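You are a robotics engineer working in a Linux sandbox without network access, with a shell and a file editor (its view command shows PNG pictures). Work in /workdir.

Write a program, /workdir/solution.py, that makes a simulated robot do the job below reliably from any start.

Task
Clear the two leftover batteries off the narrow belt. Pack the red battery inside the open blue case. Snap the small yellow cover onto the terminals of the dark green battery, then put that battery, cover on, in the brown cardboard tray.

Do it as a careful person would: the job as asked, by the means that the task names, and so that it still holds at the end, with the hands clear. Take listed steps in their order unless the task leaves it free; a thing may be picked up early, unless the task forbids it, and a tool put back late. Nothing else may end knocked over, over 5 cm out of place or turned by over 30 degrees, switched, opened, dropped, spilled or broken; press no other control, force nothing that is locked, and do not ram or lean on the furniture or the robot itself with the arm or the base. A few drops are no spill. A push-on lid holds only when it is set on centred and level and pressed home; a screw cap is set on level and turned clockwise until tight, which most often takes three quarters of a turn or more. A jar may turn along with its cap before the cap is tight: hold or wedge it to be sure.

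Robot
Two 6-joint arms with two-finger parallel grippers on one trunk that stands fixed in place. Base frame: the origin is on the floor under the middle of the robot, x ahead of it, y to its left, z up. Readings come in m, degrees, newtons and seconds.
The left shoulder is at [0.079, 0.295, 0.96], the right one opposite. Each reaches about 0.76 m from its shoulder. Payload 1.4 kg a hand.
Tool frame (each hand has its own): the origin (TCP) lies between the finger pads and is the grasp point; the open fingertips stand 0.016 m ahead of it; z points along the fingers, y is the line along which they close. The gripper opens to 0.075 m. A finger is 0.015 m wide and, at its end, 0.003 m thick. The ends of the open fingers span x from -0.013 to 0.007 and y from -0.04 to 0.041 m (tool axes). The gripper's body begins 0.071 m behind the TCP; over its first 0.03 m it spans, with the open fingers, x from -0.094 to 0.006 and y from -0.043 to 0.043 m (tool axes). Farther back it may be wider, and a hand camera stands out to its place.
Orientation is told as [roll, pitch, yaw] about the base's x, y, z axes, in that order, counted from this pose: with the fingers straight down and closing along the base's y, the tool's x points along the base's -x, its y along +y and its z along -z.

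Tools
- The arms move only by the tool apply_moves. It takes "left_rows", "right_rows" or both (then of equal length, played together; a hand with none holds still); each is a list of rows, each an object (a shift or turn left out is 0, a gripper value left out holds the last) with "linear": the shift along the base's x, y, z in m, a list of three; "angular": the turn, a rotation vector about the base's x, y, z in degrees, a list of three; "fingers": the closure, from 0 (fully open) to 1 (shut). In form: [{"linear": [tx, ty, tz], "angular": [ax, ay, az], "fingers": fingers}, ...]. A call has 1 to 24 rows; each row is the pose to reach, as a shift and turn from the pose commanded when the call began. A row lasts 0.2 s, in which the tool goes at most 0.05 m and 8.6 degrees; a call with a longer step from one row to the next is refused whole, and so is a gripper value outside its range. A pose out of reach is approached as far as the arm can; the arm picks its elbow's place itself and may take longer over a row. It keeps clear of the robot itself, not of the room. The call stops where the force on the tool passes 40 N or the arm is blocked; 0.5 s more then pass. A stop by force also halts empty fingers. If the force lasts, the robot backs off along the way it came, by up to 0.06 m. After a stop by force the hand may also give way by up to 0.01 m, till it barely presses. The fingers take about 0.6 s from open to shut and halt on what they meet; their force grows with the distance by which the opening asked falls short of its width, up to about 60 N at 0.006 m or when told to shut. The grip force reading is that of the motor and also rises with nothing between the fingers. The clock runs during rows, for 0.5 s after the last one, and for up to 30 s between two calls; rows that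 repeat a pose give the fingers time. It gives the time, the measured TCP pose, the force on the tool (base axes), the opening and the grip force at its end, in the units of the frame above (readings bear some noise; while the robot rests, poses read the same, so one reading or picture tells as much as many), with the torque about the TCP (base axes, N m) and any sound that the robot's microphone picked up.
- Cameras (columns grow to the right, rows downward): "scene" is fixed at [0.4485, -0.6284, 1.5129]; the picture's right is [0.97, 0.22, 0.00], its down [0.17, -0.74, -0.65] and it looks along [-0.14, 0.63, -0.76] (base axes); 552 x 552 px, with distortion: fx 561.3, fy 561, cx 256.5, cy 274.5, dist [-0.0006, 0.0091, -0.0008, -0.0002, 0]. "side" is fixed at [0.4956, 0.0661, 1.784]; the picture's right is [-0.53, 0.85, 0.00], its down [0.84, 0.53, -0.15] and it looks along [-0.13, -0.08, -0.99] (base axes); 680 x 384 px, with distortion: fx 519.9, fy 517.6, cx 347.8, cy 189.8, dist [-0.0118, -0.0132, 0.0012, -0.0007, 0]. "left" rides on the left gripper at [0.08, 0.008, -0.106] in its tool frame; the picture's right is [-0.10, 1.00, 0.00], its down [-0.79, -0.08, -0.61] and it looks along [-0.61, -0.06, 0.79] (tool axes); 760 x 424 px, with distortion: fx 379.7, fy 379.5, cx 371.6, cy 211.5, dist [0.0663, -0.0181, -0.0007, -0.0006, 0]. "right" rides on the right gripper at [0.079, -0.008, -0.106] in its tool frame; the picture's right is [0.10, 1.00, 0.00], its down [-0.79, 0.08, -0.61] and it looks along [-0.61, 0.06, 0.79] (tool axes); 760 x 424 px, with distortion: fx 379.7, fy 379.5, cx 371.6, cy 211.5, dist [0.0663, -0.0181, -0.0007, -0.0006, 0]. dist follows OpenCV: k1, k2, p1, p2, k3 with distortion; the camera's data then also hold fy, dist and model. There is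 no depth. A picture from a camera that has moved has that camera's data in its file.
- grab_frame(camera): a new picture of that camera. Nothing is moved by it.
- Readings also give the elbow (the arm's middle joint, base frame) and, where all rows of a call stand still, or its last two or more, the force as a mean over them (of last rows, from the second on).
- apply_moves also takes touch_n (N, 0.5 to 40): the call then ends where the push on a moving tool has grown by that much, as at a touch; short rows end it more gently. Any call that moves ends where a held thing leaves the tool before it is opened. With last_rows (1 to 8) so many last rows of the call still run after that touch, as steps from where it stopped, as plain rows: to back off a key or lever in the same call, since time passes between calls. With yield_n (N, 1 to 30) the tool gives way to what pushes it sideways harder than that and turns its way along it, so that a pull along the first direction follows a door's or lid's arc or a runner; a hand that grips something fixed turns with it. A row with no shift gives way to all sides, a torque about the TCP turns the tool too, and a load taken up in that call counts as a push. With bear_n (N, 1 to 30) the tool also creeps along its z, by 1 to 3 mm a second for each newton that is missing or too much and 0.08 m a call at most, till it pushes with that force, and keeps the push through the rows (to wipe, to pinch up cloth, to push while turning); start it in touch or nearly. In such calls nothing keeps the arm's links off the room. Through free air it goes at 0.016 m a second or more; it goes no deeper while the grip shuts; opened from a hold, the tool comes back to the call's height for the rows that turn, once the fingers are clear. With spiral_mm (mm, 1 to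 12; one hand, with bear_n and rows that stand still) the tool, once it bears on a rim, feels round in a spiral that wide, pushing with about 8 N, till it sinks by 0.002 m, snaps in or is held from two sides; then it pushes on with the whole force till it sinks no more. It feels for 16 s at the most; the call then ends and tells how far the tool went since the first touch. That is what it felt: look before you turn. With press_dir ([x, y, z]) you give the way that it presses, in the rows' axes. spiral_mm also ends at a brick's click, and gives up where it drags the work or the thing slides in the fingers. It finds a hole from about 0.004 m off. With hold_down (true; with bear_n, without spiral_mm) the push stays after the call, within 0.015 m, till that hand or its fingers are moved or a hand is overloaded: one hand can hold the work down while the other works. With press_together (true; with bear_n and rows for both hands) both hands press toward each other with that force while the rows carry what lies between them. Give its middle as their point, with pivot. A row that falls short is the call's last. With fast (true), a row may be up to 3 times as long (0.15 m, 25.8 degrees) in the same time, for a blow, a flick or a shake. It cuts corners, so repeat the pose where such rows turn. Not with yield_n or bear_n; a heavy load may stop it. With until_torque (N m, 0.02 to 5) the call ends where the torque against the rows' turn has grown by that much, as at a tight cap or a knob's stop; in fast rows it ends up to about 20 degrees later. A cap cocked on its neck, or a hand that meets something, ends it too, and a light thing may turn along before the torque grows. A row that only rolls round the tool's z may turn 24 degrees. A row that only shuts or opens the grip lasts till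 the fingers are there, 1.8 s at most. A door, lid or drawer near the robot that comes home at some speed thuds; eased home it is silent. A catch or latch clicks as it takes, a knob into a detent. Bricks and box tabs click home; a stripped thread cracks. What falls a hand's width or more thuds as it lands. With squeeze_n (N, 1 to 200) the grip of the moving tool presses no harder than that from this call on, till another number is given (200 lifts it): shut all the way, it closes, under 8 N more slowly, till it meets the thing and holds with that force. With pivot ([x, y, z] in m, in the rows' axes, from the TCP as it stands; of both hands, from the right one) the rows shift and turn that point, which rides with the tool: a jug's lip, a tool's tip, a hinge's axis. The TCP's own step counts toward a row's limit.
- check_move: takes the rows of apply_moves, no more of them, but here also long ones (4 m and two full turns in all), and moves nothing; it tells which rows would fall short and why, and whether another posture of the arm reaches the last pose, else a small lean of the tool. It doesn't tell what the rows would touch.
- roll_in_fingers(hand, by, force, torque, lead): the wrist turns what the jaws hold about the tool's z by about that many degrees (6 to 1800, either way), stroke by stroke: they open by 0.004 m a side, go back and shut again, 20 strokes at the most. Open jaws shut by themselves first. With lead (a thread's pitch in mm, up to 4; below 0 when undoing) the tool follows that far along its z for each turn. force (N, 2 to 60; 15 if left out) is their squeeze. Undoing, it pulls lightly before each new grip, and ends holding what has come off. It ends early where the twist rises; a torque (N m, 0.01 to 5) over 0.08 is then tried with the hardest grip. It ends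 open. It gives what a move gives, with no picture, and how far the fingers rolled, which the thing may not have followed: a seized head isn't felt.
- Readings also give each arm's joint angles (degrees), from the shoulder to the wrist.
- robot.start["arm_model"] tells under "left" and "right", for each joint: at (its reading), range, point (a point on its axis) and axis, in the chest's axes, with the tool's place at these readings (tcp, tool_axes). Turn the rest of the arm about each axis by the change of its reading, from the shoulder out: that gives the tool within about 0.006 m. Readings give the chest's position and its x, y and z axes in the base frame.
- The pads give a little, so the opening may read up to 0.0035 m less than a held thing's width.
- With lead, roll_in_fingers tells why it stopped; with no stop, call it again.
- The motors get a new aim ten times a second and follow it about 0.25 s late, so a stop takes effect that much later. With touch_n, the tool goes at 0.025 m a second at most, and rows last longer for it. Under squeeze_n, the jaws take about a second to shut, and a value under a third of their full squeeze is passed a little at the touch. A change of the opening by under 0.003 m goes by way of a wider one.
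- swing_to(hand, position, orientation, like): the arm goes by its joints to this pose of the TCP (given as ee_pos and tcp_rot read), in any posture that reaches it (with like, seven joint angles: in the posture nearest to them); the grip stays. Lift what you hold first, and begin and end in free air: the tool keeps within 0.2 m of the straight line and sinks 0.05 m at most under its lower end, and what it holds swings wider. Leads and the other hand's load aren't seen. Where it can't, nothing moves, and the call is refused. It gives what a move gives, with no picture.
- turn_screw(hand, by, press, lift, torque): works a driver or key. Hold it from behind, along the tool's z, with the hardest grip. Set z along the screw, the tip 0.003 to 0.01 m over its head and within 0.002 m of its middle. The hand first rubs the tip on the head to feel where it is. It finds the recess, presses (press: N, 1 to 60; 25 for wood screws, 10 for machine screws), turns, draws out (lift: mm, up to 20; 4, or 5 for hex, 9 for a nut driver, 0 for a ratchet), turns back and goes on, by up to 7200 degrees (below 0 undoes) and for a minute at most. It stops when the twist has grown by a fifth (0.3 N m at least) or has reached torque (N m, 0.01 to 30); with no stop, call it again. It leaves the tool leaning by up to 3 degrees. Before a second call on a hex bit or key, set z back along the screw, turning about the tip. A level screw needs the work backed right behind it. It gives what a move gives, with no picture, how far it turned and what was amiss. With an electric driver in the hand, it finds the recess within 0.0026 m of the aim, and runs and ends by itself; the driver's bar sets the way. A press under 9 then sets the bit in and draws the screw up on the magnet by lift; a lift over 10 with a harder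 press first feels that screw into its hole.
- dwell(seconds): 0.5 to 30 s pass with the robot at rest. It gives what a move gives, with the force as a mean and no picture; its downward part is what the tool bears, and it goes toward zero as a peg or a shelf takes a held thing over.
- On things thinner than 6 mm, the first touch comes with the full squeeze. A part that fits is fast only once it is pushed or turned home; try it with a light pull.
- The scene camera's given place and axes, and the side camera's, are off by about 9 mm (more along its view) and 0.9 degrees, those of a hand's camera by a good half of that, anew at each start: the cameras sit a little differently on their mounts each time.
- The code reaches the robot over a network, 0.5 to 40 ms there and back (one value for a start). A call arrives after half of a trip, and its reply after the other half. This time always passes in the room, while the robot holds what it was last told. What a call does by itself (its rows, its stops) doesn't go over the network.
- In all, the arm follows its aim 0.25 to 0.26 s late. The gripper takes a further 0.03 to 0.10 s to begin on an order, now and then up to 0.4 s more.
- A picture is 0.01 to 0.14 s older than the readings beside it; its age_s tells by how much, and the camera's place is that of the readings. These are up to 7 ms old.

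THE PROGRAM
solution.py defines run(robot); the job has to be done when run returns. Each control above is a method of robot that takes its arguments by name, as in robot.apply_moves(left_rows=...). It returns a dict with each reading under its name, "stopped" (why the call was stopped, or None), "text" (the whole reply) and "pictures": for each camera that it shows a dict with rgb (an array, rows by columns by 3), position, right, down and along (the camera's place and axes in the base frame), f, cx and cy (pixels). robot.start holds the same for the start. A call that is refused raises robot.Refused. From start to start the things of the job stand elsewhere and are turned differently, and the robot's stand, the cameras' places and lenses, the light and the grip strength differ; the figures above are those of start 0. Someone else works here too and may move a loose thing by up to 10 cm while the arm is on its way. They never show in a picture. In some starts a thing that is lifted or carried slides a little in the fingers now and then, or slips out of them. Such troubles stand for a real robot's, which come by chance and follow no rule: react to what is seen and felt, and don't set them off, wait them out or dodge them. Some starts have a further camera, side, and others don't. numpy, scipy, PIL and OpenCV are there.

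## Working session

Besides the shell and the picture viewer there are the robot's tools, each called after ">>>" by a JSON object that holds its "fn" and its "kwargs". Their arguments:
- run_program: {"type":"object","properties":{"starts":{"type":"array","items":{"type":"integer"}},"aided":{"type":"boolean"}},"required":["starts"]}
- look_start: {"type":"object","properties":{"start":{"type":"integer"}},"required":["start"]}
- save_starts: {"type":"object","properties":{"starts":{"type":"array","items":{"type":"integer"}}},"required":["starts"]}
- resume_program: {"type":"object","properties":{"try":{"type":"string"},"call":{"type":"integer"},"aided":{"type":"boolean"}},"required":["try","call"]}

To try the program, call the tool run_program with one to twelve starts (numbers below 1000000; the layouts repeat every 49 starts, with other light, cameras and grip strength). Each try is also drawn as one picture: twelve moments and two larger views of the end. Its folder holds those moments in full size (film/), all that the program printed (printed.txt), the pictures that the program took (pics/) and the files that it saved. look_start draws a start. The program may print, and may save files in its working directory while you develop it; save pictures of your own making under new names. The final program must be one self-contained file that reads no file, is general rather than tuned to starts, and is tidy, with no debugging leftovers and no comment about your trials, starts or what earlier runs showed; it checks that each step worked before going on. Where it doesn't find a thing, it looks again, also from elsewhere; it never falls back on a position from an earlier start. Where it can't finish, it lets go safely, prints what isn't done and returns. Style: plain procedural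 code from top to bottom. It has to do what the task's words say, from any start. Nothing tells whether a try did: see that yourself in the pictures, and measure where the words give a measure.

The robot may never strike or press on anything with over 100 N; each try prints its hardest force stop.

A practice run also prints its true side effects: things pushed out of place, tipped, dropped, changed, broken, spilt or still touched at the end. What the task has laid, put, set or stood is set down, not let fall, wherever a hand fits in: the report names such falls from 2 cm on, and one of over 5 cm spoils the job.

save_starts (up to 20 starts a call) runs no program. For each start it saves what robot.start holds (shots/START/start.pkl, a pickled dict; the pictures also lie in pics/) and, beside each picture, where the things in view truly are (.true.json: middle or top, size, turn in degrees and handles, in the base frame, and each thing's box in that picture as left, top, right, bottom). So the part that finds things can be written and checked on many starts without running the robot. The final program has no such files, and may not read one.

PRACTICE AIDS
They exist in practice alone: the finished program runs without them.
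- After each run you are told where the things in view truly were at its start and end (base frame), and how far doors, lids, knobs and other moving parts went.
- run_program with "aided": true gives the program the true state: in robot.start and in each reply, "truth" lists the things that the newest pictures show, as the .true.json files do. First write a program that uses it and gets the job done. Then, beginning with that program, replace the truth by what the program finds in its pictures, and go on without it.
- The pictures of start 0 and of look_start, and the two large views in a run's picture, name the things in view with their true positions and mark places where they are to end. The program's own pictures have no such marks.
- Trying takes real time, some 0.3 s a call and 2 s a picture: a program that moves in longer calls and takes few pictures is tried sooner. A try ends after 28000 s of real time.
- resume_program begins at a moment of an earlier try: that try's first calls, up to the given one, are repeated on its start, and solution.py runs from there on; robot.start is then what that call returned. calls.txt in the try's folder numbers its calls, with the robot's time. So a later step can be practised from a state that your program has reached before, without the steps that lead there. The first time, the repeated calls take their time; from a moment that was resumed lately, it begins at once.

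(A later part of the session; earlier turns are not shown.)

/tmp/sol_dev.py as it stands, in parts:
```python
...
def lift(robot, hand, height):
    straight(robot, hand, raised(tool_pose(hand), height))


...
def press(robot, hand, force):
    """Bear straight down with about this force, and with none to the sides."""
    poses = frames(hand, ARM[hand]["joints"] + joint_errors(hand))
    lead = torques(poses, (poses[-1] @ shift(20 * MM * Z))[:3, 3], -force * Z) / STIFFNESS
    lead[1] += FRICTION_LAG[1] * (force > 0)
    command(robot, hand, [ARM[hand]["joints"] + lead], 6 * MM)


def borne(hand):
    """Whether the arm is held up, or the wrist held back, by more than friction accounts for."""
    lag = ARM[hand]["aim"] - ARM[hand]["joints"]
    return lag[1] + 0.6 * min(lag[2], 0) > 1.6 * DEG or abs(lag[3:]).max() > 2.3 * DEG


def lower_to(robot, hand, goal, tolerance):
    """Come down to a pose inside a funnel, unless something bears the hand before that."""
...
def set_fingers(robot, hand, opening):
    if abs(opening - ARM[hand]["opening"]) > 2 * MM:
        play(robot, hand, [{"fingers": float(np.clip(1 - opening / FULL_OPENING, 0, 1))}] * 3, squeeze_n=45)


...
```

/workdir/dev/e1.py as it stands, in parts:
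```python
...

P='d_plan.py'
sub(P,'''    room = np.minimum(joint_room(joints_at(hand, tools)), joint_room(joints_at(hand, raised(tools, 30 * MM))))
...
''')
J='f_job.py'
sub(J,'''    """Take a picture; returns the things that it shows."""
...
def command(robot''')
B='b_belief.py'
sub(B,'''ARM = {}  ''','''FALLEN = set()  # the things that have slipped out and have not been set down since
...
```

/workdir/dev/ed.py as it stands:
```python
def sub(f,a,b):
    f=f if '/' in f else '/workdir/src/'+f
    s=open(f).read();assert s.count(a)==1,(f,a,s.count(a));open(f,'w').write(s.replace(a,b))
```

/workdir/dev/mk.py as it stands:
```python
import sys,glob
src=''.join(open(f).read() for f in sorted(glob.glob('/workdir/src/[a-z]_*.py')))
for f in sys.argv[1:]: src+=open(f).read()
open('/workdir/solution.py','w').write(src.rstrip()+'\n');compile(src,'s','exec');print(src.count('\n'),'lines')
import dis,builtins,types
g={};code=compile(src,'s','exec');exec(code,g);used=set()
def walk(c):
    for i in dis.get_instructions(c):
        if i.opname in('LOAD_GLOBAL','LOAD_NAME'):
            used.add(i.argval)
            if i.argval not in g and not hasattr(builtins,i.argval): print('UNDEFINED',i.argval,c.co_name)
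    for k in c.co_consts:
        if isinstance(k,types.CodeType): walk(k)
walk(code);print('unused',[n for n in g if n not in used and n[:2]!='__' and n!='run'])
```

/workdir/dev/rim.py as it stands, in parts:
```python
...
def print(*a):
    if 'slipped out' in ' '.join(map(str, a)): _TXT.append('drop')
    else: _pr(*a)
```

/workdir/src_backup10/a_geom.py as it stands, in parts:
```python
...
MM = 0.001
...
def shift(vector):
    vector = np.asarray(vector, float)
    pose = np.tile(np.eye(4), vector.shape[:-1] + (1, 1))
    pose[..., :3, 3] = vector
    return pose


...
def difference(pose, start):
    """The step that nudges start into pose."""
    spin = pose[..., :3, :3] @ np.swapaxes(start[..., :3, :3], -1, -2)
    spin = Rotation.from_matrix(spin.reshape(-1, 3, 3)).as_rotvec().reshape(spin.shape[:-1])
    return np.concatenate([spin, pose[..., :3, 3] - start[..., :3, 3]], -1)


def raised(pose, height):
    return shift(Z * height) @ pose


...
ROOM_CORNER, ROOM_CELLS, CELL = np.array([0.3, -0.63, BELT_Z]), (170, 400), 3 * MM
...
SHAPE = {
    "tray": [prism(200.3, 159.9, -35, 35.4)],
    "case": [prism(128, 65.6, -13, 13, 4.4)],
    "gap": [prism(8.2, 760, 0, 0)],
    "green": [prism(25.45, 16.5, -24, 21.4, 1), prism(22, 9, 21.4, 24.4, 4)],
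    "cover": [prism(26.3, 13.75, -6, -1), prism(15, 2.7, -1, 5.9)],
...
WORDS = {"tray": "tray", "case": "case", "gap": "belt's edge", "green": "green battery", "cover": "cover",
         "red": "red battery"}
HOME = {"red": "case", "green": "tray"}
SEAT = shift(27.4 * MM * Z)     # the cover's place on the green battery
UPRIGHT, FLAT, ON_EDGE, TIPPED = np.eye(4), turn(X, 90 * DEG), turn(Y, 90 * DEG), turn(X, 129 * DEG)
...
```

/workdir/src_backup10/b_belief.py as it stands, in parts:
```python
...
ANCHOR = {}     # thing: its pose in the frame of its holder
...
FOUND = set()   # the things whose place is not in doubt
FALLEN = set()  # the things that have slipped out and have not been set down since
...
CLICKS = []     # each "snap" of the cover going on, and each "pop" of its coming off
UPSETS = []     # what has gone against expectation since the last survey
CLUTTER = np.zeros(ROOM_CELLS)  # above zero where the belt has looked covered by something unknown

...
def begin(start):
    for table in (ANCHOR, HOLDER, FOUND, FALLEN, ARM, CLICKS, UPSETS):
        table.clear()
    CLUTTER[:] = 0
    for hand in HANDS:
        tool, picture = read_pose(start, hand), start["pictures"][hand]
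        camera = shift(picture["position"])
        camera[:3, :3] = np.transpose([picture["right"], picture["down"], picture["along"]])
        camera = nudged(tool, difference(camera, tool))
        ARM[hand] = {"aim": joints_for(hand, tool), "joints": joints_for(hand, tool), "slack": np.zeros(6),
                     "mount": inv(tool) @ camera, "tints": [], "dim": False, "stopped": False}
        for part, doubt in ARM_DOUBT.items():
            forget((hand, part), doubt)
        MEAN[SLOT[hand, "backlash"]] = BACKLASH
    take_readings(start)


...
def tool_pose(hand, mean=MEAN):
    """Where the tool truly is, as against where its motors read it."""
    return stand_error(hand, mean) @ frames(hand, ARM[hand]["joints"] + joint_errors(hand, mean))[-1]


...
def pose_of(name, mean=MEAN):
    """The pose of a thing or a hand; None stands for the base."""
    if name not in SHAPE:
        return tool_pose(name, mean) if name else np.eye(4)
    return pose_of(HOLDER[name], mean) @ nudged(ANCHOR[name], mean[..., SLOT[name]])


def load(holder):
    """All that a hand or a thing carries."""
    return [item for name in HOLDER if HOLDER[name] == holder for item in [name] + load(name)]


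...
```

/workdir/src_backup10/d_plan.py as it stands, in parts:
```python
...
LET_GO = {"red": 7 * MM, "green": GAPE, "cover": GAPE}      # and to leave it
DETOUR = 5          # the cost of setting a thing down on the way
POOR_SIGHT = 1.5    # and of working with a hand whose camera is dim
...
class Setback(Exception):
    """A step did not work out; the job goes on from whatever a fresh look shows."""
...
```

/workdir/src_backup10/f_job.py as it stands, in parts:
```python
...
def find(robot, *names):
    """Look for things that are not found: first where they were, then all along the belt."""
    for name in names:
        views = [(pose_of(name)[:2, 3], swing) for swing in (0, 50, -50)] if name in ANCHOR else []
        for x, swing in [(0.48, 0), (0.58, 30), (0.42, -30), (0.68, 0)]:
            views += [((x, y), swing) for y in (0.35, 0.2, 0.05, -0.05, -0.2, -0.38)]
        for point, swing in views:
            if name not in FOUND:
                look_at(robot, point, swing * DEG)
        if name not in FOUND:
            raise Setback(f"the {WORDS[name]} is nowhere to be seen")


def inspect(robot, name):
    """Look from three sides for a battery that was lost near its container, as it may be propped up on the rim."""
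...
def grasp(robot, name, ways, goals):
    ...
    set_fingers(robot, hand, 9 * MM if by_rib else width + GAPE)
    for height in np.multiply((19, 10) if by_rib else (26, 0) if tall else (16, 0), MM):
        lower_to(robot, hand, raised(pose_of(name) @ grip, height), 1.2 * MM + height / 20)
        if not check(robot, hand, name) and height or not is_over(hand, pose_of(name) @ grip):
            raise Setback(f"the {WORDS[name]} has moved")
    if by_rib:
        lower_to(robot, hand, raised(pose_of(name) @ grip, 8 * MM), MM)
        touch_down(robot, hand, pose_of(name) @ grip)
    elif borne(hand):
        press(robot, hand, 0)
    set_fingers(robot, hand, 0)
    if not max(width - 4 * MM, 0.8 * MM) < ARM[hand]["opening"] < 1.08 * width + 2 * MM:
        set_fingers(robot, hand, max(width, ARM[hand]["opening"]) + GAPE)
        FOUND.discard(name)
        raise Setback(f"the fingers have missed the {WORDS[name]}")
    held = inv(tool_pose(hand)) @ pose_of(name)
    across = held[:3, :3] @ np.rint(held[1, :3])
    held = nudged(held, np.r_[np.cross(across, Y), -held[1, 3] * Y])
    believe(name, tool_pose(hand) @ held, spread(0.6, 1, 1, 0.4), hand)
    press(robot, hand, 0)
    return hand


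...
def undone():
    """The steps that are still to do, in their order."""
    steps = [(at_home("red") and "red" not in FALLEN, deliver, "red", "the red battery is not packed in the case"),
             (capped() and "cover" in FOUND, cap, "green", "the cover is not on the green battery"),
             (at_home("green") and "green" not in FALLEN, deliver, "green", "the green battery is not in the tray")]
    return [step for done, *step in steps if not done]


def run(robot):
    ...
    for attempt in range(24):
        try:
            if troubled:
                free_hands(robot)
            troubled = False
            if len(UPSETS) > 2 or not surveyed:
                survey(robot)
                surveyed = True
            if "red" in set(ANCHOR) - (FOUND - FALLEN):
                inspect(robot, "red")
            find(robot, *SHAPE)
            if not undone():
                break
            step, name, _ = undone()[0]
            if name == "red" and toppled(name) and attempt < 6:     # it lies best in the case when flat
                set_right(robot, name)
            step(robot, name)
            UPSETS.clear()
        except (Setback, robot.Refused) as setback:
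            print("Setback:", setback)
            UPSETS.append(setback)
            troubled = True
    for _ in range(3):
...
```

```bash
cd /workdir/dev; cat > /tmp/e.py <<'E'
from ed import sub
sub('f_job.py','''    elif borne(hand):
        press(robot, hand, 0)
    set_fingers(robot, hand, 0)
''','''    elif borne(hand):
        press(robot, hand, 0)
    if norm(difference(pose_of(name) @ grip, tool_pose(hand))[3:]) > ASTRIDE[name]:
        FOUND.discard(name)
        raise Setback(f"the fingers have not come down astride the {WORDS[name]}")
    set_fingers(robot, hand, 0)
''')
sub('d_plan.py','''DETOUR = 5 ''','''ASTRIDE = {"red": 10 * MM, "green": 10 * MM, "cover": 5.5 * MM}    # farther off its grip, a finger may stand on it
DETOUR = 5 ''')
sub('f_job.py','''        if name not in FOUND:
            raise Setback(f"the {WORDS[name]} is nowhere to be seen")
''','''        if name not in FOUND:
            UNSEEN.append(name)
            raise Setback(f"the {WORDS[name]} is nowhere to be seen")
''')
sub('b_belief.py','''CLUTTER = np.zeros(ROOM_CELLS) ''','''UNSEEN = []     # the thing sought in each search that was in vain
CLUTTER = np.zeros(ROOM_CELLS) ''')
sub('b_belief.py','ARM, CLICKS, UPSETS):','ARM, CLICKS, UPSETS, UNSEEN):')
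sub('a_geom.py','''SEAT = shift''','''NEEDS = {"red": {"red", "case", "gap"}, "green": {"green", "cover", "tray", "gap"}}     # for the work on a battery
SEAT = shift''')
sub('f_job.py','''            if "red" in set(ANCHOR) - (FOUND - FALLEN):
                inspect(robot, "red")
            find(robot, *SHAPE)
            if not undone():
                break
            step, name, _ = undone()[0]
''','''            lost = {name for name in UNSEEN if UNSEEN.count(name) > 3} - FOUND
            if "red" in set(ANCHOR) - (FOUND - FALLEN) and not lost & NEEDS["red"]:
                inspect(robot, "red")
            find(robot, *(name for name in SHAPE if name not in lost))
            possible = [(step, name) for step, name, _ in undone() if not lost & NEEDS[name]]
            if not possible:
                break
            step, name = possible[0]
''')
E
PYTHONPATH=. python3 /tmp/e.py
cat > x8.py <<'E'

_MAXPICS = 400
_observe = observe
def observe(view, name):
    return False if name == 'red' else _observe(view, name)
_look_at = look_at
def look_at(robot, point, swing=0.0):
    if len(UNSEEN) < 4 and FOUND.issuperset(set(SHAPE) - {'red'}): return
    return _look_at(robot, point, swing)
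_td = touch_down; _ONCE = [1]
def touch_down(robot, hand, goal):
    if _ONCE and not load(hand):
        _ONCE.pop(); goal = goal @ shift(5.8 * MM * Y)
        lift(robot, hand, 6 * MM); lower_to(robot, hand, raised(goal, 10 * MM), MM)
    _td(robot, hand, goal)
E
python3 mk.py hook.py foot.py x8.py
```

```text
1647 lines
unused ['_N']
```

>>> {"fn": "run_program", "kwargs": {"starts": [482295,7], "aided": true}}

```text
start 482295: the program ran to its end; ended at 212 s after 157 calls; force stops 0; side effects: none; picture: runs/052_start482295/film.png
truly, at the start (base frame, m): block battery middle [0.559, 0.142, 0.744], turned 72.0 degrees; blue battery case top [0.584, 0.243, 0.738], turned 150.0 degrees; used battery middle [0.561, -0.011, 0.759], turned 129.0 degrees; shipping tray top [0.563, -0.234, 0.74], turned 3.0 degrees; terminal cover middle [0.52, -0.1, 0.741], turned -90.0 degrees; shipping tray middle [0.563, -0.234, 0.771], turned 3.0 degrees
truly, at the end (base frame, m): block battery middle [0.559, 0.142, 0.744], turned 72.0 degrees; blue battery case top [0.584, 0.243, 0.738], turned 150.0 degrees; used battery middle [0.567, -0.234, 0.764], turned -179.0 degrees; shipping tray top [0.563, -0.234, 0.74], turned 3.0 degrees; terminal cover middle [0.567, -0.234, 0.791], turned 1.0 degrees; shipping tray middle [0.563, -0.234, 0.771], turned 3.0 degrees; battery case middle [0.584, 0.243, 0.748], turned 150.0 degrees
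truly, parts that move: infeed emergency stop slides from 0 (shut) to 6 (open) mm: 0 at the start, 0 to 0 on the way, 0 at the end; infeed start button slides from 0 (shut) to 3 (open) mm: -0 at the start, -0 to -0 on the way, -0 at the end; infeed main switch turns from 0 (shut) to 90 (open) degrees: 90 at the start, 90 to 90 on the way, 90 at the end; infeed mode selector turns from -35 (shut) to 35 (open) degrees: -35 at the start, -35 to -35 on the way, -35 at the end
#8 Setback: the red battery is nowhere to be seen
#9 Setback: the red battery is nowhere to be seen
#10 Setback: the red battery is nowhere to be seen
#16 Setback: the red battery is nowhere to be seen
#41 Setback: the fingers have not come down astride the cover
#157 Not done: the red battery is not packed in the case
#8 survey:0 #16 survey:0 #95 cap:2 #123 green:2 #156 green:1 | calls 157 pics 31 cpu 25

start 7: the program ran to its end; ended at 201 s after 158 calls; force stops 0; side effects: none; picture: runs/052_start7/film.png
truly, at the start (base frame, m): block battery middle [0.53, 0.015, 0.744], turned 35.0 degrees; blue battery case top [0.591, 0.18, 0.738], turned -13.0 degrees; used battery middle [0.579, -0.042, 0.759], turned 36.0 degrees; shipping tray top [0.543, -0.29, 0.74], turned -101.0 degrees; terminal cover middle [0.52, -0.15, 0.741], turned -90.0 degrees; shipping tray middle [0.543, -0.29, 0.771], turned -101.0 degrees
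truly, at the end (base frame, m): block battery middle [0.53, 0.015, 0.744], turned 35.0 degrees; blue battery case top [0.591, 0.18, 0.738], turned -13.0 degrees; used battery middle [0.542, -0.291, 0.764], turned 83.0 degrees; shipping tray top [0.543, -0.29, 0.74], turned -101.0 degrees; terminal cover middle [0.542, -0.291, 0.791], turned 83.0 degrees; shipping tray middle [0.543, -0.29, 0.771], turned -101.0 degrees; battery case middle [0.591, 0.18, 0.748], turned -13.0 degrees
truly, parts that move: infeed start button slides from 0 (shut) to 3 (open) mm: -0 at the start, -0 to -0 on the way, -0 at the end; infeed mode selector turns from -35 (shut) to 35 (open) degrees: -35 at the start, -35 to -35 on the way, -35 at the end; infeed emergency stop slides from 0 (shut) to 6 (open) mm: 0 at the start, 0 to 0 on the way, 0 at the end; infeed main switch turns from 0 (shut) to 90 (open) degrees: 90 at the start, 90 to 90 on the way, 90 at the end
#5 Setback: the red battery is nowhere to be seen
#6 Setback: the red battery is nowhere to be seen
#7 Setback: the red battery is nowhere to be seen
#12 Setback: the red battery is nowhere to be seen
#74 Setback: the fingers have not come down astride the cover
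#158 Not done: the red battery is not packed in the case
#5 survey:0 #12 survey:0 #47 cap:3 #126 cap:2 #157 green:1 | calls 158 pics 29 cpu 20
```

```bash
cd /workdir/dev; python3 mk.py; cd ..; cp solution.py solution_final4.py; cp -r src src_backup11; awk 'length>120{print FILENAME": "FNR}' solution.py; grep -n "truth\|open(\|pickle\|print(" solution.py; diff solution_final3.py solution.py; python3 - <<'E'
import glob,random
used={int(d.split('_start')[1]) for d in glob.glob('/workdir/runs/*_start*')}
out=[]
while len(out)<48:
    n=random.randrange(1000,1000000)
    if n not in used and n%49 not in {x%49 for x in out}: out.append(n)
for i in range(0,48,12): print(out[i:i+12])
E
```

```text
1559 lines
unused []
1545:            print("Setback:", setback)
1556:            print("Setback:", setback)
1559:        print("Not done:", words)
95a96
> NEEDS = {"red": {"red", "case", "gap"}, "green": {"green", "cover", "tray", "gap"}}     # for the work on a battery
211a213
> UNSEEN = []     # the thing sought in each search that was in vain
265c267
<     for table in (ANCHOR, HOLDER, FOUND, FALLEN, ARM, CLICKS, UPSETS):
---
>     for table in (ANCHOR, HOLDER, FOUND, FALLEN, ARM, CLICKS, UPSETS, UNSEEN):
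840a843
> ASTRIDE = {"red": 10 * MM, "green": 10 * MM, "cover": 5.5 * MM}    # farther off its grip, a finger may stand on it
1254a1258
>             UNSEEN.append(name)
1335a1340,1342
>     if norm(difference(pose_of(name) @ grip, tool_pose(hand))[3:]) > ASTRIDE[name]:
>         FOUND.discard(name)
>         raise Setback(f"the fingers have not come down astride the {WORDS[name]}")
1525c1532,1533
<             if "red" in set(ANCHOR) - (FOUND - FALLEN):
---
>             lost = {name for name in UNSEEN if UNSEEN.count(name) > 3} - FOUND
>             if "red" in set(ANCHOR) - (FOUND - FALLEN) and not lost & NEEDS["red"]:
1527,1528c1535,1537
<             find(robot, *SHAPE)
<             if not undone():
---
>             find(robot, *(name for name in SHAPE if name not in lost))
>             possible = [(step, name) for step, name, _ in undone() if not lost & NEEDS[name]]
>             if not possible:
1530c1539
<             step, name, _ = undone()[0]
---
>             step, name = possible[0]
[203114, 179346, 823169, 973353, 465003, 498849, 228485, 305702, 568732, 118427, 160932, 724461]
[459864, 46869, 485585, 57952, 364199, 359352, 323309, 397320, 923514, 217590, 704045, 235499]
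[759179, 439309, 945746, 461162, 722622, 672552, 371348, 711648, 235428, 307906, 932275, 362902]
[181510, 545145, 657621, 789932, 413085, 694216, 858811, 271070, 392784, 838451, 419378, 166610]
```

```bash
cd /workdir; cat src/c_vision.py | sed -n 1,425p
```

```text
# ---------------------------------------------------------------- seeing

def project(view, points):
    """The pixels of points that are given in the camera's frame."""
    depth = np.maximum(points[..., 2], 0.01)
    x, y = points[..., 0] / depth, points[..., 1] / depth
    k1, k2, p1, p2, k3 = view["dist"]
    r2 = np.minimum(x * x + y * y, 2)
    swell = 1 + r2 * (k1 + r2 * (k2 + r2 * k3)) + 2 * (p1 * y + p2 * x)
    return np.stack([view["f"] * (x * swell + p2 * r2) + view["cx"],
                     view["fy"] * (y * swell + p1 * r2) + view["cy"]], -1)


def sample(image, pixels, order=0):
    return map_coordinates(image, [pixels[..., 1], pixels[..., 0]], order=order)


def shrunk(mask, margin):
    return cv2.erode(np.uint8(mask), np.ones((2 * margin + 1,) * 2, np.uint8)) > 0


def silhouette(view, pose, parts, margin=0):
    """The pixels that convex parts cover, at a pose in the camera's frame."""
    mask = np.zeros(view["rgb"].shape[:2], np.uint8)
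    for part in parts:
        pixels = np.clip(project(view, carried(pose, part)), -9999, 9999)
        cv2.fillConvexPoly(mask, cv2.convexHull(pixels.round().astype(np.int32)), 1)
    return ~shrunk(mask == 0, margin)


def finger_outlines(opening):
    return [(FINGER + Y * opening / 2) * [1, side, 1] for side in (1, -1)]


def past_the_hand(view):
    """The pixels that the hand does not hide."""
    parts = []
    for finger in finger_outlines(ARM[view["hand"]]["opening"]):
        parts += [finger[1:], np.vstack([finger[[0, 1, 6]], finger[[0, 6]] - 0.02 * Z])]
    parts += [prism(100, 200, -75, -71) - 46 * MM * X, prism(100, 110, -75, -61) - 43 * MM * X]
    return ~silhouette(view, expected(view["hand"], "fingers")[0], parts, 3)


def balanced(view):
    """A picture's colours as shares of the belt's white; a dim and grainy one is smoothed between its edges."""
    arm, rgb = ARM[view["hand"]], view["rgb"].astype(np.float32)
    belt = grid(np.linspace(0.38, 0.8, 85), np.linspace(-0.45, 0.4, 121), [BELT_Z])
    pixels = project(view, carried(inv(camera_pose(view["hand"])), belt))
    colours = np.stack([sample(channel, pixels) for channel in cv2.split(cv2.blur(rgb, (5, 5)))], -1)
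    colours = np.vstack([colours[colours.min(1) > 0], rgb[::60, ::60].reshape(-1, 3) + 1])
    white = np.median(colours[colours.min(1) >= 0.8 * np.percentile(colours.min(1), 92)], 0)
    arm["tints"].append(white / white.mean())
    rgb /= np.median(arm["tints"], 0) * white.mean()
    grain = np.mean(abs(np.diff(rgb[..., 0] - rgb[..., 1])))
    arm["dim"] = grain > 0.025
    if arm["dim"]:
        rgb = cv2.GaussianBlur(rgb, (0, 0), 0.5)
        for _ in range(2):
            rgb = cv2.bilateralFilter(rgb, 0, 3 * grain, 5)
    return rgb


def prepare(hand, picture):
    """A picture with the pixels in each thing's colour marked."""
    view = {"fy": picture["f"], "dist": np.zeros(5), **picture, "hand": hand}
    view["rgb"] = balanced(view)
    smooth = cv2.GaussianBlur(view["rgb"], (0, 0), 1.1)
    red, green, blue = cv2.split(smooth)
    hue, vivid, bright = cv2.split(cv2.cvtColor(smooth, cv2.COLOR_RGB2HSV))
    colour = view["colour"] = {
        "tray": (abs(hue - 29) < 9) & (vivid > 0.35),
        "case": (abs(hue - 217) < 12) & (vivid > 0.4),
        "cover": (abs(hue - 48) < 8) & (vivid > 0.5) & (bright > 0.15),
        "green": (abs(hue - 138) < 30) & (vivid > 0.12) & (vivid * bright > 0.035),
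        "red": (red - green > np.minimum(0.028, 0.008 + 0.05 * bright)) & (blue - green > 0.3 * (green - red))
        & (red > blue - 0.01),
    }
    dark = view["dark"] = (bright < 0.5) & ~colour["tray"] & ~colour["case"] & ~colour["green"]
    greenish = colour["green"] | (green - np.maximum(red, blue) > 0.015) & (bright < 0.7)
    view["inside"] = dict(colour, green=greenish, red=colour["red"] | dark, gap=dark, fingers=dark)
    view["belt"] = (vivid < 0.16) & (bright > 0.5) & ~colour["red"]
    view["channels"], view["mouth"] = (red, green, blue), {name: np.zeros(dark.shape, bool) for name in RIM}
    return view


def peer_into(view, box):
    """A container's light tints its battery: in there, all that lacks the container's colour counts as that."""
    colour, (red, green, blue) = view["colour"], view["channels"]
    top = SHAPE[box][0][:, 2].max() / MM
    mouth = silhouette(view, expected(view["hand"], box)[0], [prism(*INSIDE[box][0] * 2 / MM, top, top)])
    lining = mouth & colour[box] & view["clear"]
    if lining.sum() < 100 + 0.4 * (mouth & view["clear"]).sum():
        return
    if box == "case":
        name, plain = "red", (blue - red < 0.45 * np.median((blue - red)[lining])) & ~colour["green"]
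    else:
        warmth = (red - green) / (red + green + 0.01)
        name, plain = "green", warmth < 0.65 * np.median(warmth[lining])
    colour[name][mouth] = view["inside"][name][mouth] = (plain & ~colour["cover"])[mouth]
    colour[box][mouth] &= ~plain[mouth]
    view["mouth"][name] = mouth


def outline(view, name, pose, parts):
    """Points along a thing's rim in its own frame, the rim's way there, and the points per edge."""
    edges = []
    if name == "fingers":
        first, second = finger_outlines(ARM[view["hand"]]["opening"])
        for finger in (first, second[::-1]):
            edges += [(a, b, []) for a, b in zip(finger, finger[1:])]
    else:
        rays = [carried(pose, part) @ view["camera"][:3, :3].T for part in parts]
        flat = [(ray[:, :2] / np.maximum(-ray[:, 2:], MM) * 1000).astype(np.float32) for ray in rays]
        hulls = [cv2.convexHull(corners, returnPoints=False)[:, 0] for corners in flat]
        for index in range(len(parts) if name == "cover" else 1):
            others = [project(view, carried(pose, part[hull])).astype(np.float32)
                      for part, hull in zip(parts, hulls) if part is not parts[index]]
            corners = parts[index][hulls[index]]
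            edges += [(a, b, others) for a, b in zip(corners, np.roll(corners, -1, 0))]
    rows = []
    for a, b, others in edges:
        ends = carried(pose, np.array([a, b]))
        length = view["f"] * norm(np.subtract(*(ends / norm(ends, axis=1, keepdims=True))))
        if length > 6:
            count = min(int(length / 3), 40)
            points = a + np.linspace(2.5 / length, 1 - 2.5 / length, count)[:, None] * (b - a)
            for point, pixel in zip(points, project(view, carried(pose, points)).tolist()):
                if all(cv2.pointPolygonTest(other, pixel, True) < -1.5 for other in others):
                    rows.append(np.r_[point, (b - a) / norm(b - a), count])
    rows = np.reshape(rows, (-1, 7))
    if name in HOME:    # a battery's glossy side mirrors the belt when it is seen edge on
        eye, half = inv(pose)[:2, 3], parts[0][:, :2].max(0)
        edge_on = abs((abs(eye) - half) / norm(pose[:3, 3]) - 0.11) < 0.11
        rows = rows[~(edge_on & (np.sign(eye) * rows[:, :2] > half - MM)).any(1)]
    return rows[:, :3], rows[:, 3:6], rows[:, 6]


def find_rim(view, name, mix, pixels, normals, window):
    """How far along each normal the picture shows the thing's rim, and whether it does."""
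    steps = np.arange(-np.ceil(window) - 3, np.ceil(window) + 3.1, 0.5)
    line = pixels[:, None] + normals[:, None] * steps[:, None]
    beside = normals[:, None, ::-1] * [1, -1]
    colours = [cv2.remap(view["rgb"], np.float32(line + side * beside), None, cv2.INTER_LINEAR) for side in (-1, 0, 1)]
    fall = -2 * gaussian_filter1d(np.mean(colours, 0) @ mix, 1.6, axis=1, order=1)
    inside, clear = sample(view["inside"][name], line), sample(view["clear"], line)
    beyond = ~sample(view["colour"].get(name, view["inside"][name]), line)
    score = fall * (fall >= np.roll(fall, 1, 1)) * (fall >= np.roll(fall, -1, 1)) * (fall > 0.025)
    score *= (np.roll(inside, 3, 1) | np.roll(inside, 6, 1)) & np.roll(beyond, -6, 1)
    score *= np.roll(clear, 3, 1) & np.roll(clear, -3, 1) & (abs(steps) <= window)
    best = np.clip((score / (1 + (steps / window) ** 2)).argmax(1), 1, len(steps) - 2)
    rows = np.arange(len(best))
    before, peak, after = (fall[rows, best + side] for side in (-1, 0, 1))
    between = 0.25 * (before - after) / np.minimum(before - 2 * peak + after, -1e-9)
    return steps[best] + np.clip(between, -0.5, 0.5), score[rows, best] > 0


def fit(view, name, start, doubt, window):
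    """Fit a thing's outline to the picture, from a pose in the camera's frame with this covariance."""
    backdrop = view["colour"]["case"] if name == "red" else (view["channels"][2] < 0.33) & ~view["colour"]["cover"]
    place = view["camera"] @ start
    parts = [carried(inv(place), np.maximum(carried(place, part), [-9, -9, BELT_Z + BELT_NAP]))
             for part in SHAPE.get(name, [])]
    open_to_view = unhidden(view, name)
    pose = start
    for window in np.geomspace(window, 2.5, 5 + int(window / 7)):
        points, ways, counts = outline(view, name, pose, parts)
        pixels = project(view, carried(pose, points))
        ways = project(view, carried(pose, points + 1e-5 * ways)) - pixels
        normals = ways[:, ::-1] * [-1, 1] / (norm(ways, axis=1, keepdims=True) + 1e-12)
        shown = sample(view["clear"], pixels) & sample(open_to_view, pixels - 3 * normals)
        if shown.sum() < 8:
            return None
        points, normals, counts, pixels = points[shown], normals[shown], counts[shown], pixels[shown]
        mix, halo, roughness = (DARK_RIM if sample(backdrop, pixels + 3 * normals).mean() > 0.15 else RIM)[name]
        offsets, found = find_rim(view, name, mix, pixels, normals, window)
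        rim = pixels + normals * (offsets - halo)[:, None]
        blur = np.hypot(0.15, roughness * view["f"] / carried(pose, points)[:, 2])
        for scale in (0.6, 0.3, 0.2):
            poses = nudged(pose, np.vstack([np.zeros(6), 1e-6 * np.eye(6)]))
            misses = ((project(view, carried(poses, points)) - rim) * normals).sum(-1)
            miss, effect = misses[0], (misses[1:] - misses[0]) / 1e-6
            trust = found / (0.3**2 + counts * blur**2 / 2) / (1 + (miss / (scale * window + blur)) ** 2) ** 2
            weight, slope = effect * trust @ effect.T, effect * trust @ miss
            sighting = {"pose": pose, "weight": weight, "slope": slope}
            pose = nudged(pose, -inv(np.eye(6) + doubt @ weight) @ (doubt @ slope + difference(pose, start)))
    matched = found & (abs(miss) < 1 + 2 * blur)
    overlap = 1.0
    if name in view["colour"]:
        shape = silhouette(view, pose, parts) & open_to_view
        touched = np.any([patch for patch in view["patches"] if (shape & patch).sum() > 0.1 * patch.sum()], 0)
        overlap = (shape & touched).sum() / max((shape | touched).sum(), 1)
    return dict(sighting, score=matched.mean() * overlap, shown=shown.mean())


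def unhidden(view, name):
    """The pixels in which neither the hand nor another thing may stand in front of this one."""
    others = np.any([mask for other, mask in view["colour"].items() if other not in (name, "red")], 0)
    return view["clear"] & (~shrunk(others, 1) | shrunk(view["mouth"][name] & ~view["colour"]["cover"], 2))


def hidden(view, name):
    """Whether something stands in front of nearly all of the place where a thing is expected."""
    shape = silhouette(view, expected(view["hand"], name)[0], SHAPE[name])
    return (shape & unhidden(view, name)).sum() < 0.3 * shape.sum()


def colour_shows(view, name):
    """Whether the picture has a small thing's colour where that is expected."""
    if name not in ANCHOR or name not in ("red", "green", "cover"):
        return False
    pose = expected(view["hand"], name)[0]
    shape = silhouette(view, pose, SHAPE[name]) & unhidden(view, name)
    about = silhouette(view, pose, SHAPE[name], int(2 * MM * view["f"] / norm(pose[:3, 3]))) & view["clear"]
    behind_battery = HOLDER[name] == "green" and pose[:3, 2] @ pose[:3, 3] > 0
    dark_end = view["dark"] & (name == "green" and toppled(name))
    return (view["inside"][name] | dark_end)[about].sum() > 30 + (0 if behind_battery else 0.5 * shape.sum())


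def patches(view, name):
    """The largest patches in a thing's colour, with the holes that print and glare leave filled."""
    if name not in view["colour"]:
        return []
    mask = np.uint8(view["colour"][name] & view["clear"])
    mask = cv2.morphologyEx(mask, cv2.MORPH_OPEN, np.ones((3, 3), np.uint8))
    bridge = int(9 * MM * view["f"] / max(view["camera"][2, 3] - BELT_Z, 0.12))
    _, groups = cv2.connectedComponents(cv2.dilate(mask, np.ones((bridge, bridge), np.uint8)))
    groups *= mask
    filled = []
    for group in 1 + np.argsort(-np.bincount(groups.ravel())[1:])[:5]:
        hull = cv2.convexHull(cv2.findNonZero(np.uint8(groups == group)))
        filled.append(cv2.fillConvexPoly(np.zeros_like(mask), hull, 1).astype(bool))
    open_to_view = unhidden(view, name) | (mask > 0)
    return [patch & open_to_view for patch in filled]


def floor_under(name, point):
    """The height of what a thing at this point would stand on."""
    for box, (half, floor) in INSIDE.items():
        if name not in INSIDE and box in ANCHOR and (abs(carried(inv(pose_of(box)), point)[0, :2]) < half).all():
            return BELT_Z + floor
    return BELT_Z


def belt_middle():
    """Roughly how far ahead the narrow belt runs, going by the things on it."""
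    return np.median([pose_of(name)[0, 3] for name in ANCHOR] or [0.5])


def gap_guesses(view):
    """The pose of the longest dark slit that runs between two belts behind the things, if there is one."""
    lines = shift(grid(belt_middle() + np.arange(0, 0.2, 0.002), [0], [BELT_Z + BELT_NAP]))
    lines = lines[:, None] @ turn(Z, np.arange(-10, 11) * DEG)
    pixels = project(view, carried(inv(view["camera"]) @ lines, grid([0], np.linspace(-0.38, 0.38, 100), [0])))
    dark, belt = sample(view["inside"]["gap"] & view["clear"], pixels), sample(view["belt"], pixels)
    slit = (dark & np.roll(belt, 6, 0) & np.roll(belt, -6, 0)).sum(-1)
    return [lines.reshape(-1, 4, 4)[gaussian_filter1d(1.0 * slit, 1.5, 0).argmax()]] if slit.max() > 15 else []


def guesses(view, name):
    """Resting poses at which a thing would cover a patch of its colour, the likeliest first."""
    eye, to_camera = view["camera"][:3, 3], inv(view["camera"])
    corners = np.vstack(SHAPE[name])
    size = np.sort(np.ptp(corners, axis=0))
    cell = norm(size) / 24
    cells = grid(np.arange(-32, 33), np.arange(-32, 33), [0]) * cell
    votes = np.float32(2 * np.any(view["patches"], 0) - 1) * unhidden(view, name)
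    ranked = []
    for patch in view["patches"]:
        rows, columns = np.nonzero(patch)
        ray = view["camera"][:3, :3] @ [columns.mean() - view["cx"], rows.mean() - view["cy"], view["f"]]
        scale = (BELT_Z + size[0] / 2 - eye[2]) / min(ray[2], -1)
        middle = eye + scale * ray
        if len(rows) * scale**2 < 0.2 * size[0] * size[2] or not (0.3 < middle[0] < 0.85 and abs(middle[1]) < 0.6):
            continue
        evidence = sample(votes, project(view, carried(to_camera, middle + cells)), 1).reshape(65, 65)
        for rest in RESTS[name]:
            poses = shift(middle) @ turn(Z, np.arange(0, 180, 10) * DEG) @ rest
            candidates = []
            for pose in resting(name, poses, floor_under(name, middle)):
                rays = carried(pose, corners) - eye
                shadow = (eye + rays * (middle[2] - eye[2]) / np.minimum(rays[:, 2:], -MM) - middle) / cell
                stencil = np.zeros((65, 65), np.float32)
                cv2.fillConvexPoly(stencil, cv2.convexHull(np.int32((shadow[:, 1::-1] + 32) * 16)), 1, shift=4)
                cover = cv2.filter2D(evidence, -1, stencil, borderType=cv2.BORDER_CONSTANT)
                candidates.append((cover.max(), shift(cells[cover.argmax()]) @ pose))
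            scores = np.array([score for score, _ in candidates])
            peaks = np.flatnonzero((scores >= np.roll(scores, 1)) & (scores > np.roll(scores, -1)))
            ranked += [candidates[peak] for peak in peaks[np.argsort(-scores[peaks])[:2]]]
    return [pose for score, pose in sorted(ranked, key=lambda entry: -entry[0])[:6] if score > 30]


def standing_doubt(name):
    """How well a thing's pose is known from the mere fact that it rests somewhere."""
    tilt, height = {"green": (1.0, 0.3), "red": (1, 0.6), "cover": (0.3, 0.2), "gap": (0.02, 0.1)}.get(name, (0.3, 0.5))
    return spread(tilt, 0.05 if name == "gap" else 60, 100, height) * ([1, 1, 1, 1, 0, 1] if name == "gap" else 1)


def search(view, name, misfit):
    """The best fit of a thing anywhere in the picture, if it is convincing.

    More is asked of it while the thing's colour shows at the known place, unless the outline is a misfit there.
    """
    known = snapshot()
    before = pose_of(name) if name in ANCHOR else UPRIGHT
    in_place = name in FOUND - FALLEN and not misfit and colour_shows(view, name) or name == "cover" and capped()
    best, least = None, 0.7 if in_place else 0.43 if name in FALLEN else 0.5
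    for guess in gap_guesses(view) if name == "gap" else guesses(view, name):
        usual = np.allclose(guess[2, :3], RESTS[name][0][2, :3], atol=0.1)
        lengthwise = 0 if usual else 2
        if (usual or name == "green") and guess[:3, lengthwise] @ before[:3, lengthwise] < 0:
            guess = nudged(guess, np.r_[np.pi * Z, 0, 0, 0])
        believe(name, guess, standing_doubt(name) * [1, 1, 0.2, 0.1, 0.1, 1])
        pose, effect = expected(view["hand"], name)
        window = np.clip(0.1 * norm(np.ptp(SHAPE[name][0], axis=0)) * view["f"] / norm(pose[:3, 3]), 5, 20)
        sighting = fit(view, name, pose, effect @ COVARIANCE @ effect.T, window)
        elsewhere = norm(guess[:2, 3] - before[:2, 3]) > 30 * MM and not in_place
        enough = 0.15 if name == "gap" else 0.45 if usual and (elsewhere or name in INSIDE) else 0.75
        if sighting and sighting["shown"] > enough:
            sighting["score"] -= 0 if usual or name in FALLEN - {"red"} else 0.1
            if sighting["score"] > (best["score"] if best else least):
                best = dict(sighting, guess=shift(guess[:3, 3]) if name == "gap" else guess)
    restore(known)
    return best


def follow(view, name):
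    """Fit a thing near where it is expected."""
    pose, effect = expected(view["hand"], name)
    doubt = effect @ COVARIANCE @ effect.T
    window = 3 + 3 * np.sqrt(doubt[3, 3] + doubt[4, 4]) * view["f"] / norm(pose[:3, 3])
    return fit(view, name, pose, doubt, min(window, 25))


def observe(view, name):
    """Bring what is known of a thing up to date; returns whether the picture shows it."""
    if name == "cover" and capped() and colour_shows(view, name):
        return True
    hand = view["hand"]
    view["camera"] = camera_pose(hand)
    view["patches"] = patches(view, name)
    tracked = name in FOUND or HOLDER.get(name) or name == "fingers"
    near = follow(view, name) if tracked else None
    score = near["score"] if near else 0
    on_rim = name in FOUND & FALLEN and propped(name, pose_of(name)) and colour_shows(view, name)
    if score < 0.65 and not on_rim and name not in ["fingers"] + load(hand):
        anywhere = search(view, name, near and near["shown"] > 0.75 and score < 0.15)
        if anywhere and anywhere["score"] > score + 0.15:
            if name not in FOUND or not fuse(hand, name, anywhere, 25):
                view["puzzling"] |= name in FOUND
                believe(name, anywhere["guess"], standing_doubt(name))
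                fuse(hand, name, anywhere, np.inf)
                loosen(name, standing_doubt(name) * (1 - anywhere["shown"]) / 3)
            return True
    fitted = score > 0.4 and near["shown"] > 0.2
    if fitted and fuse(hand, name, near, 25):
        return True
    view["puzzling"] |= fitted or name in load(hand)
    return tracked and not fitted and colour_shows(view, name)


def tell_ends(view):
    """The top of a toppled green battery is the end at which terminals and labels break its colour."""
    marks = np.vstack([grid(np.linspace(-9, 9, 7), np.linspace(-4, 4, 4), [21.5]),
                       grid(np.linspace(-9, 9, 7), [-8.3, 8.3], np.linspace(11, 19, 4))]) * MM
    poses = pose_of("green") @ np.array([UPRIGHT, shift(-2.6 * MM * Z) @ turn(X, np.pi)])
    rays = carried(inv(poses), view["camera"][None, :3, 3]) - marks
    facing = np.maximum((rays * np.trunc(marks / SHAPE["green"][0].max(0))).sum(-1) / norm(rays, axis=-1), 0)
    votes = np.where(view["colour"]["green"], -1.0, 2.0) * view["clear"]
    evidence = (facing * sample(votes, project(view, carried(inv(view["camera"]) @ poses, marks)))).sum(1)
    if evidence[1] > evidence[0] + 10:
        believe("green", poses[1], spread(1, 3, 2, 0.5))


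def rejoin(view):
    """A cover that was not heard coming off, and has green behind it, is still on its battery."""
    battery = pose_of("cover") @ inv(SEAT)
    shape = silhouette(view, inv(view["camera"]) @ battery, SHAPE["green"]) & unhidden(view, "green")
    if (shape & view["colour"]["green"]).sum() > 0.2 * shape.sum():
        believe("green", resting("green", battery, floor_under("green", battery[:3, 3])), spread(1, 5, 2, 0.5))
        believe("cover", pose_of("green") @ SEAT, SEAT_DOUBT, "green")
        view["seen"].add("green")


def filling(views, name, poses):
    """How well a battery at each of these poses, in its container's frame, fills its patch in all the views."""
    marks = grid(*[np.linspace(-1, 1, count) for count in (5, 4, 8)])
    points = carried(poses, marks[(abs(marks) == 1).sum(1) > 1] * SHAPE[name][0].max(0))
    within = (abs(points[..., :2]) < INSIDE[HOME[name]][0]).all(-1)
    low = points[..., 2] < SHAPE[HOME[name]][0][:, 2].max()
    compass, misfit = YAWS[:, :2, 0].T, 0
    for view in views:
        pixels = project(view, carried(view["container"], points))
        shown = sample(view["clear"], pixels) & ~(low & (sample(view["mouth"][name], pixels) != within))
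        extents = (pixels @ compass).max(1, where=shown[..., None], initial=-9999)
        misfit += np.log1p((extents - (view["patch"] @ compass).max(0)) ** 2 / 4).mean(1)
    return np.exp(-misfit / len(views))


def fit_at_rim(views, name):
    """The pose that best fills a battery's patches, be it on a floor, leaning or on the rim, and how well it does."""
    box, dice = pose_of(HOME[name]), np.random.default_rng(0)
    rim, sides = SHAPE[HOME[name]][0][:, 2].max(), np.array([FLAT, ON_EDGE])
    leaning = turn(X, np.r_[0, 30:75:5, 90] * DEG)[:, None] @ np.array([FLAT, turn(Z, 90 * DEG) @ ON_EDGE])
    poses = np.vstack([resting(name, sides, rim), *resting(name, leaning, INSIDE[HOME[name]][1] / 2 - rim)])
    poses = (shift((inv(box) @ pose_of(name))[:3, 3] * [1, 1, 0]) @ YAWS[:, None] @ poses).reshape(-1, 4, 4)
    scores = np.zeros(len(poses))
    for reach in np.geomspace(1, 0.02, 80):
        others = nudged(poses, reach * spread(0, 25, 20, 0) * dice.normal(size=(len(poses), 6)))
        rivals = filling(views, name, others)
        poses, scores = np.where((rivals > scores)[:, None, None], others, poses), np.maximum(rivals, scores)
    scores[poses[:, 2, 3] > rim / 3] *= 0.8     # it is likelier to lie than to stand out over the rim
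    return box @ poses[scores.argmax()], scores.max()


def note_clutter(view):
    """Count the places where the belt looks bare, and those where something unknown darkens it."""
    unexplained = view["clear"].copy()
    for name in ANCHOR:
        unexplained &= ~silhouette(view, expected(view["hand"], name)[0], SHAPE[name], 3) | (name == "gap")
    places = ROOM_CORNER + CELL * grid(*map(np.arange, ROOM_CELLS), [0])
    pixels = project(view, carried(inv(camera_pose(view["hand"])), places)).reshape(*ROOM_CELLS, 2)
    CLUTTER[:] += sample(unexplained * np.where(view["rgb"].min(2) < 0.35, 1.0, -3.0), pixels)


def examine(hand, picture):
```

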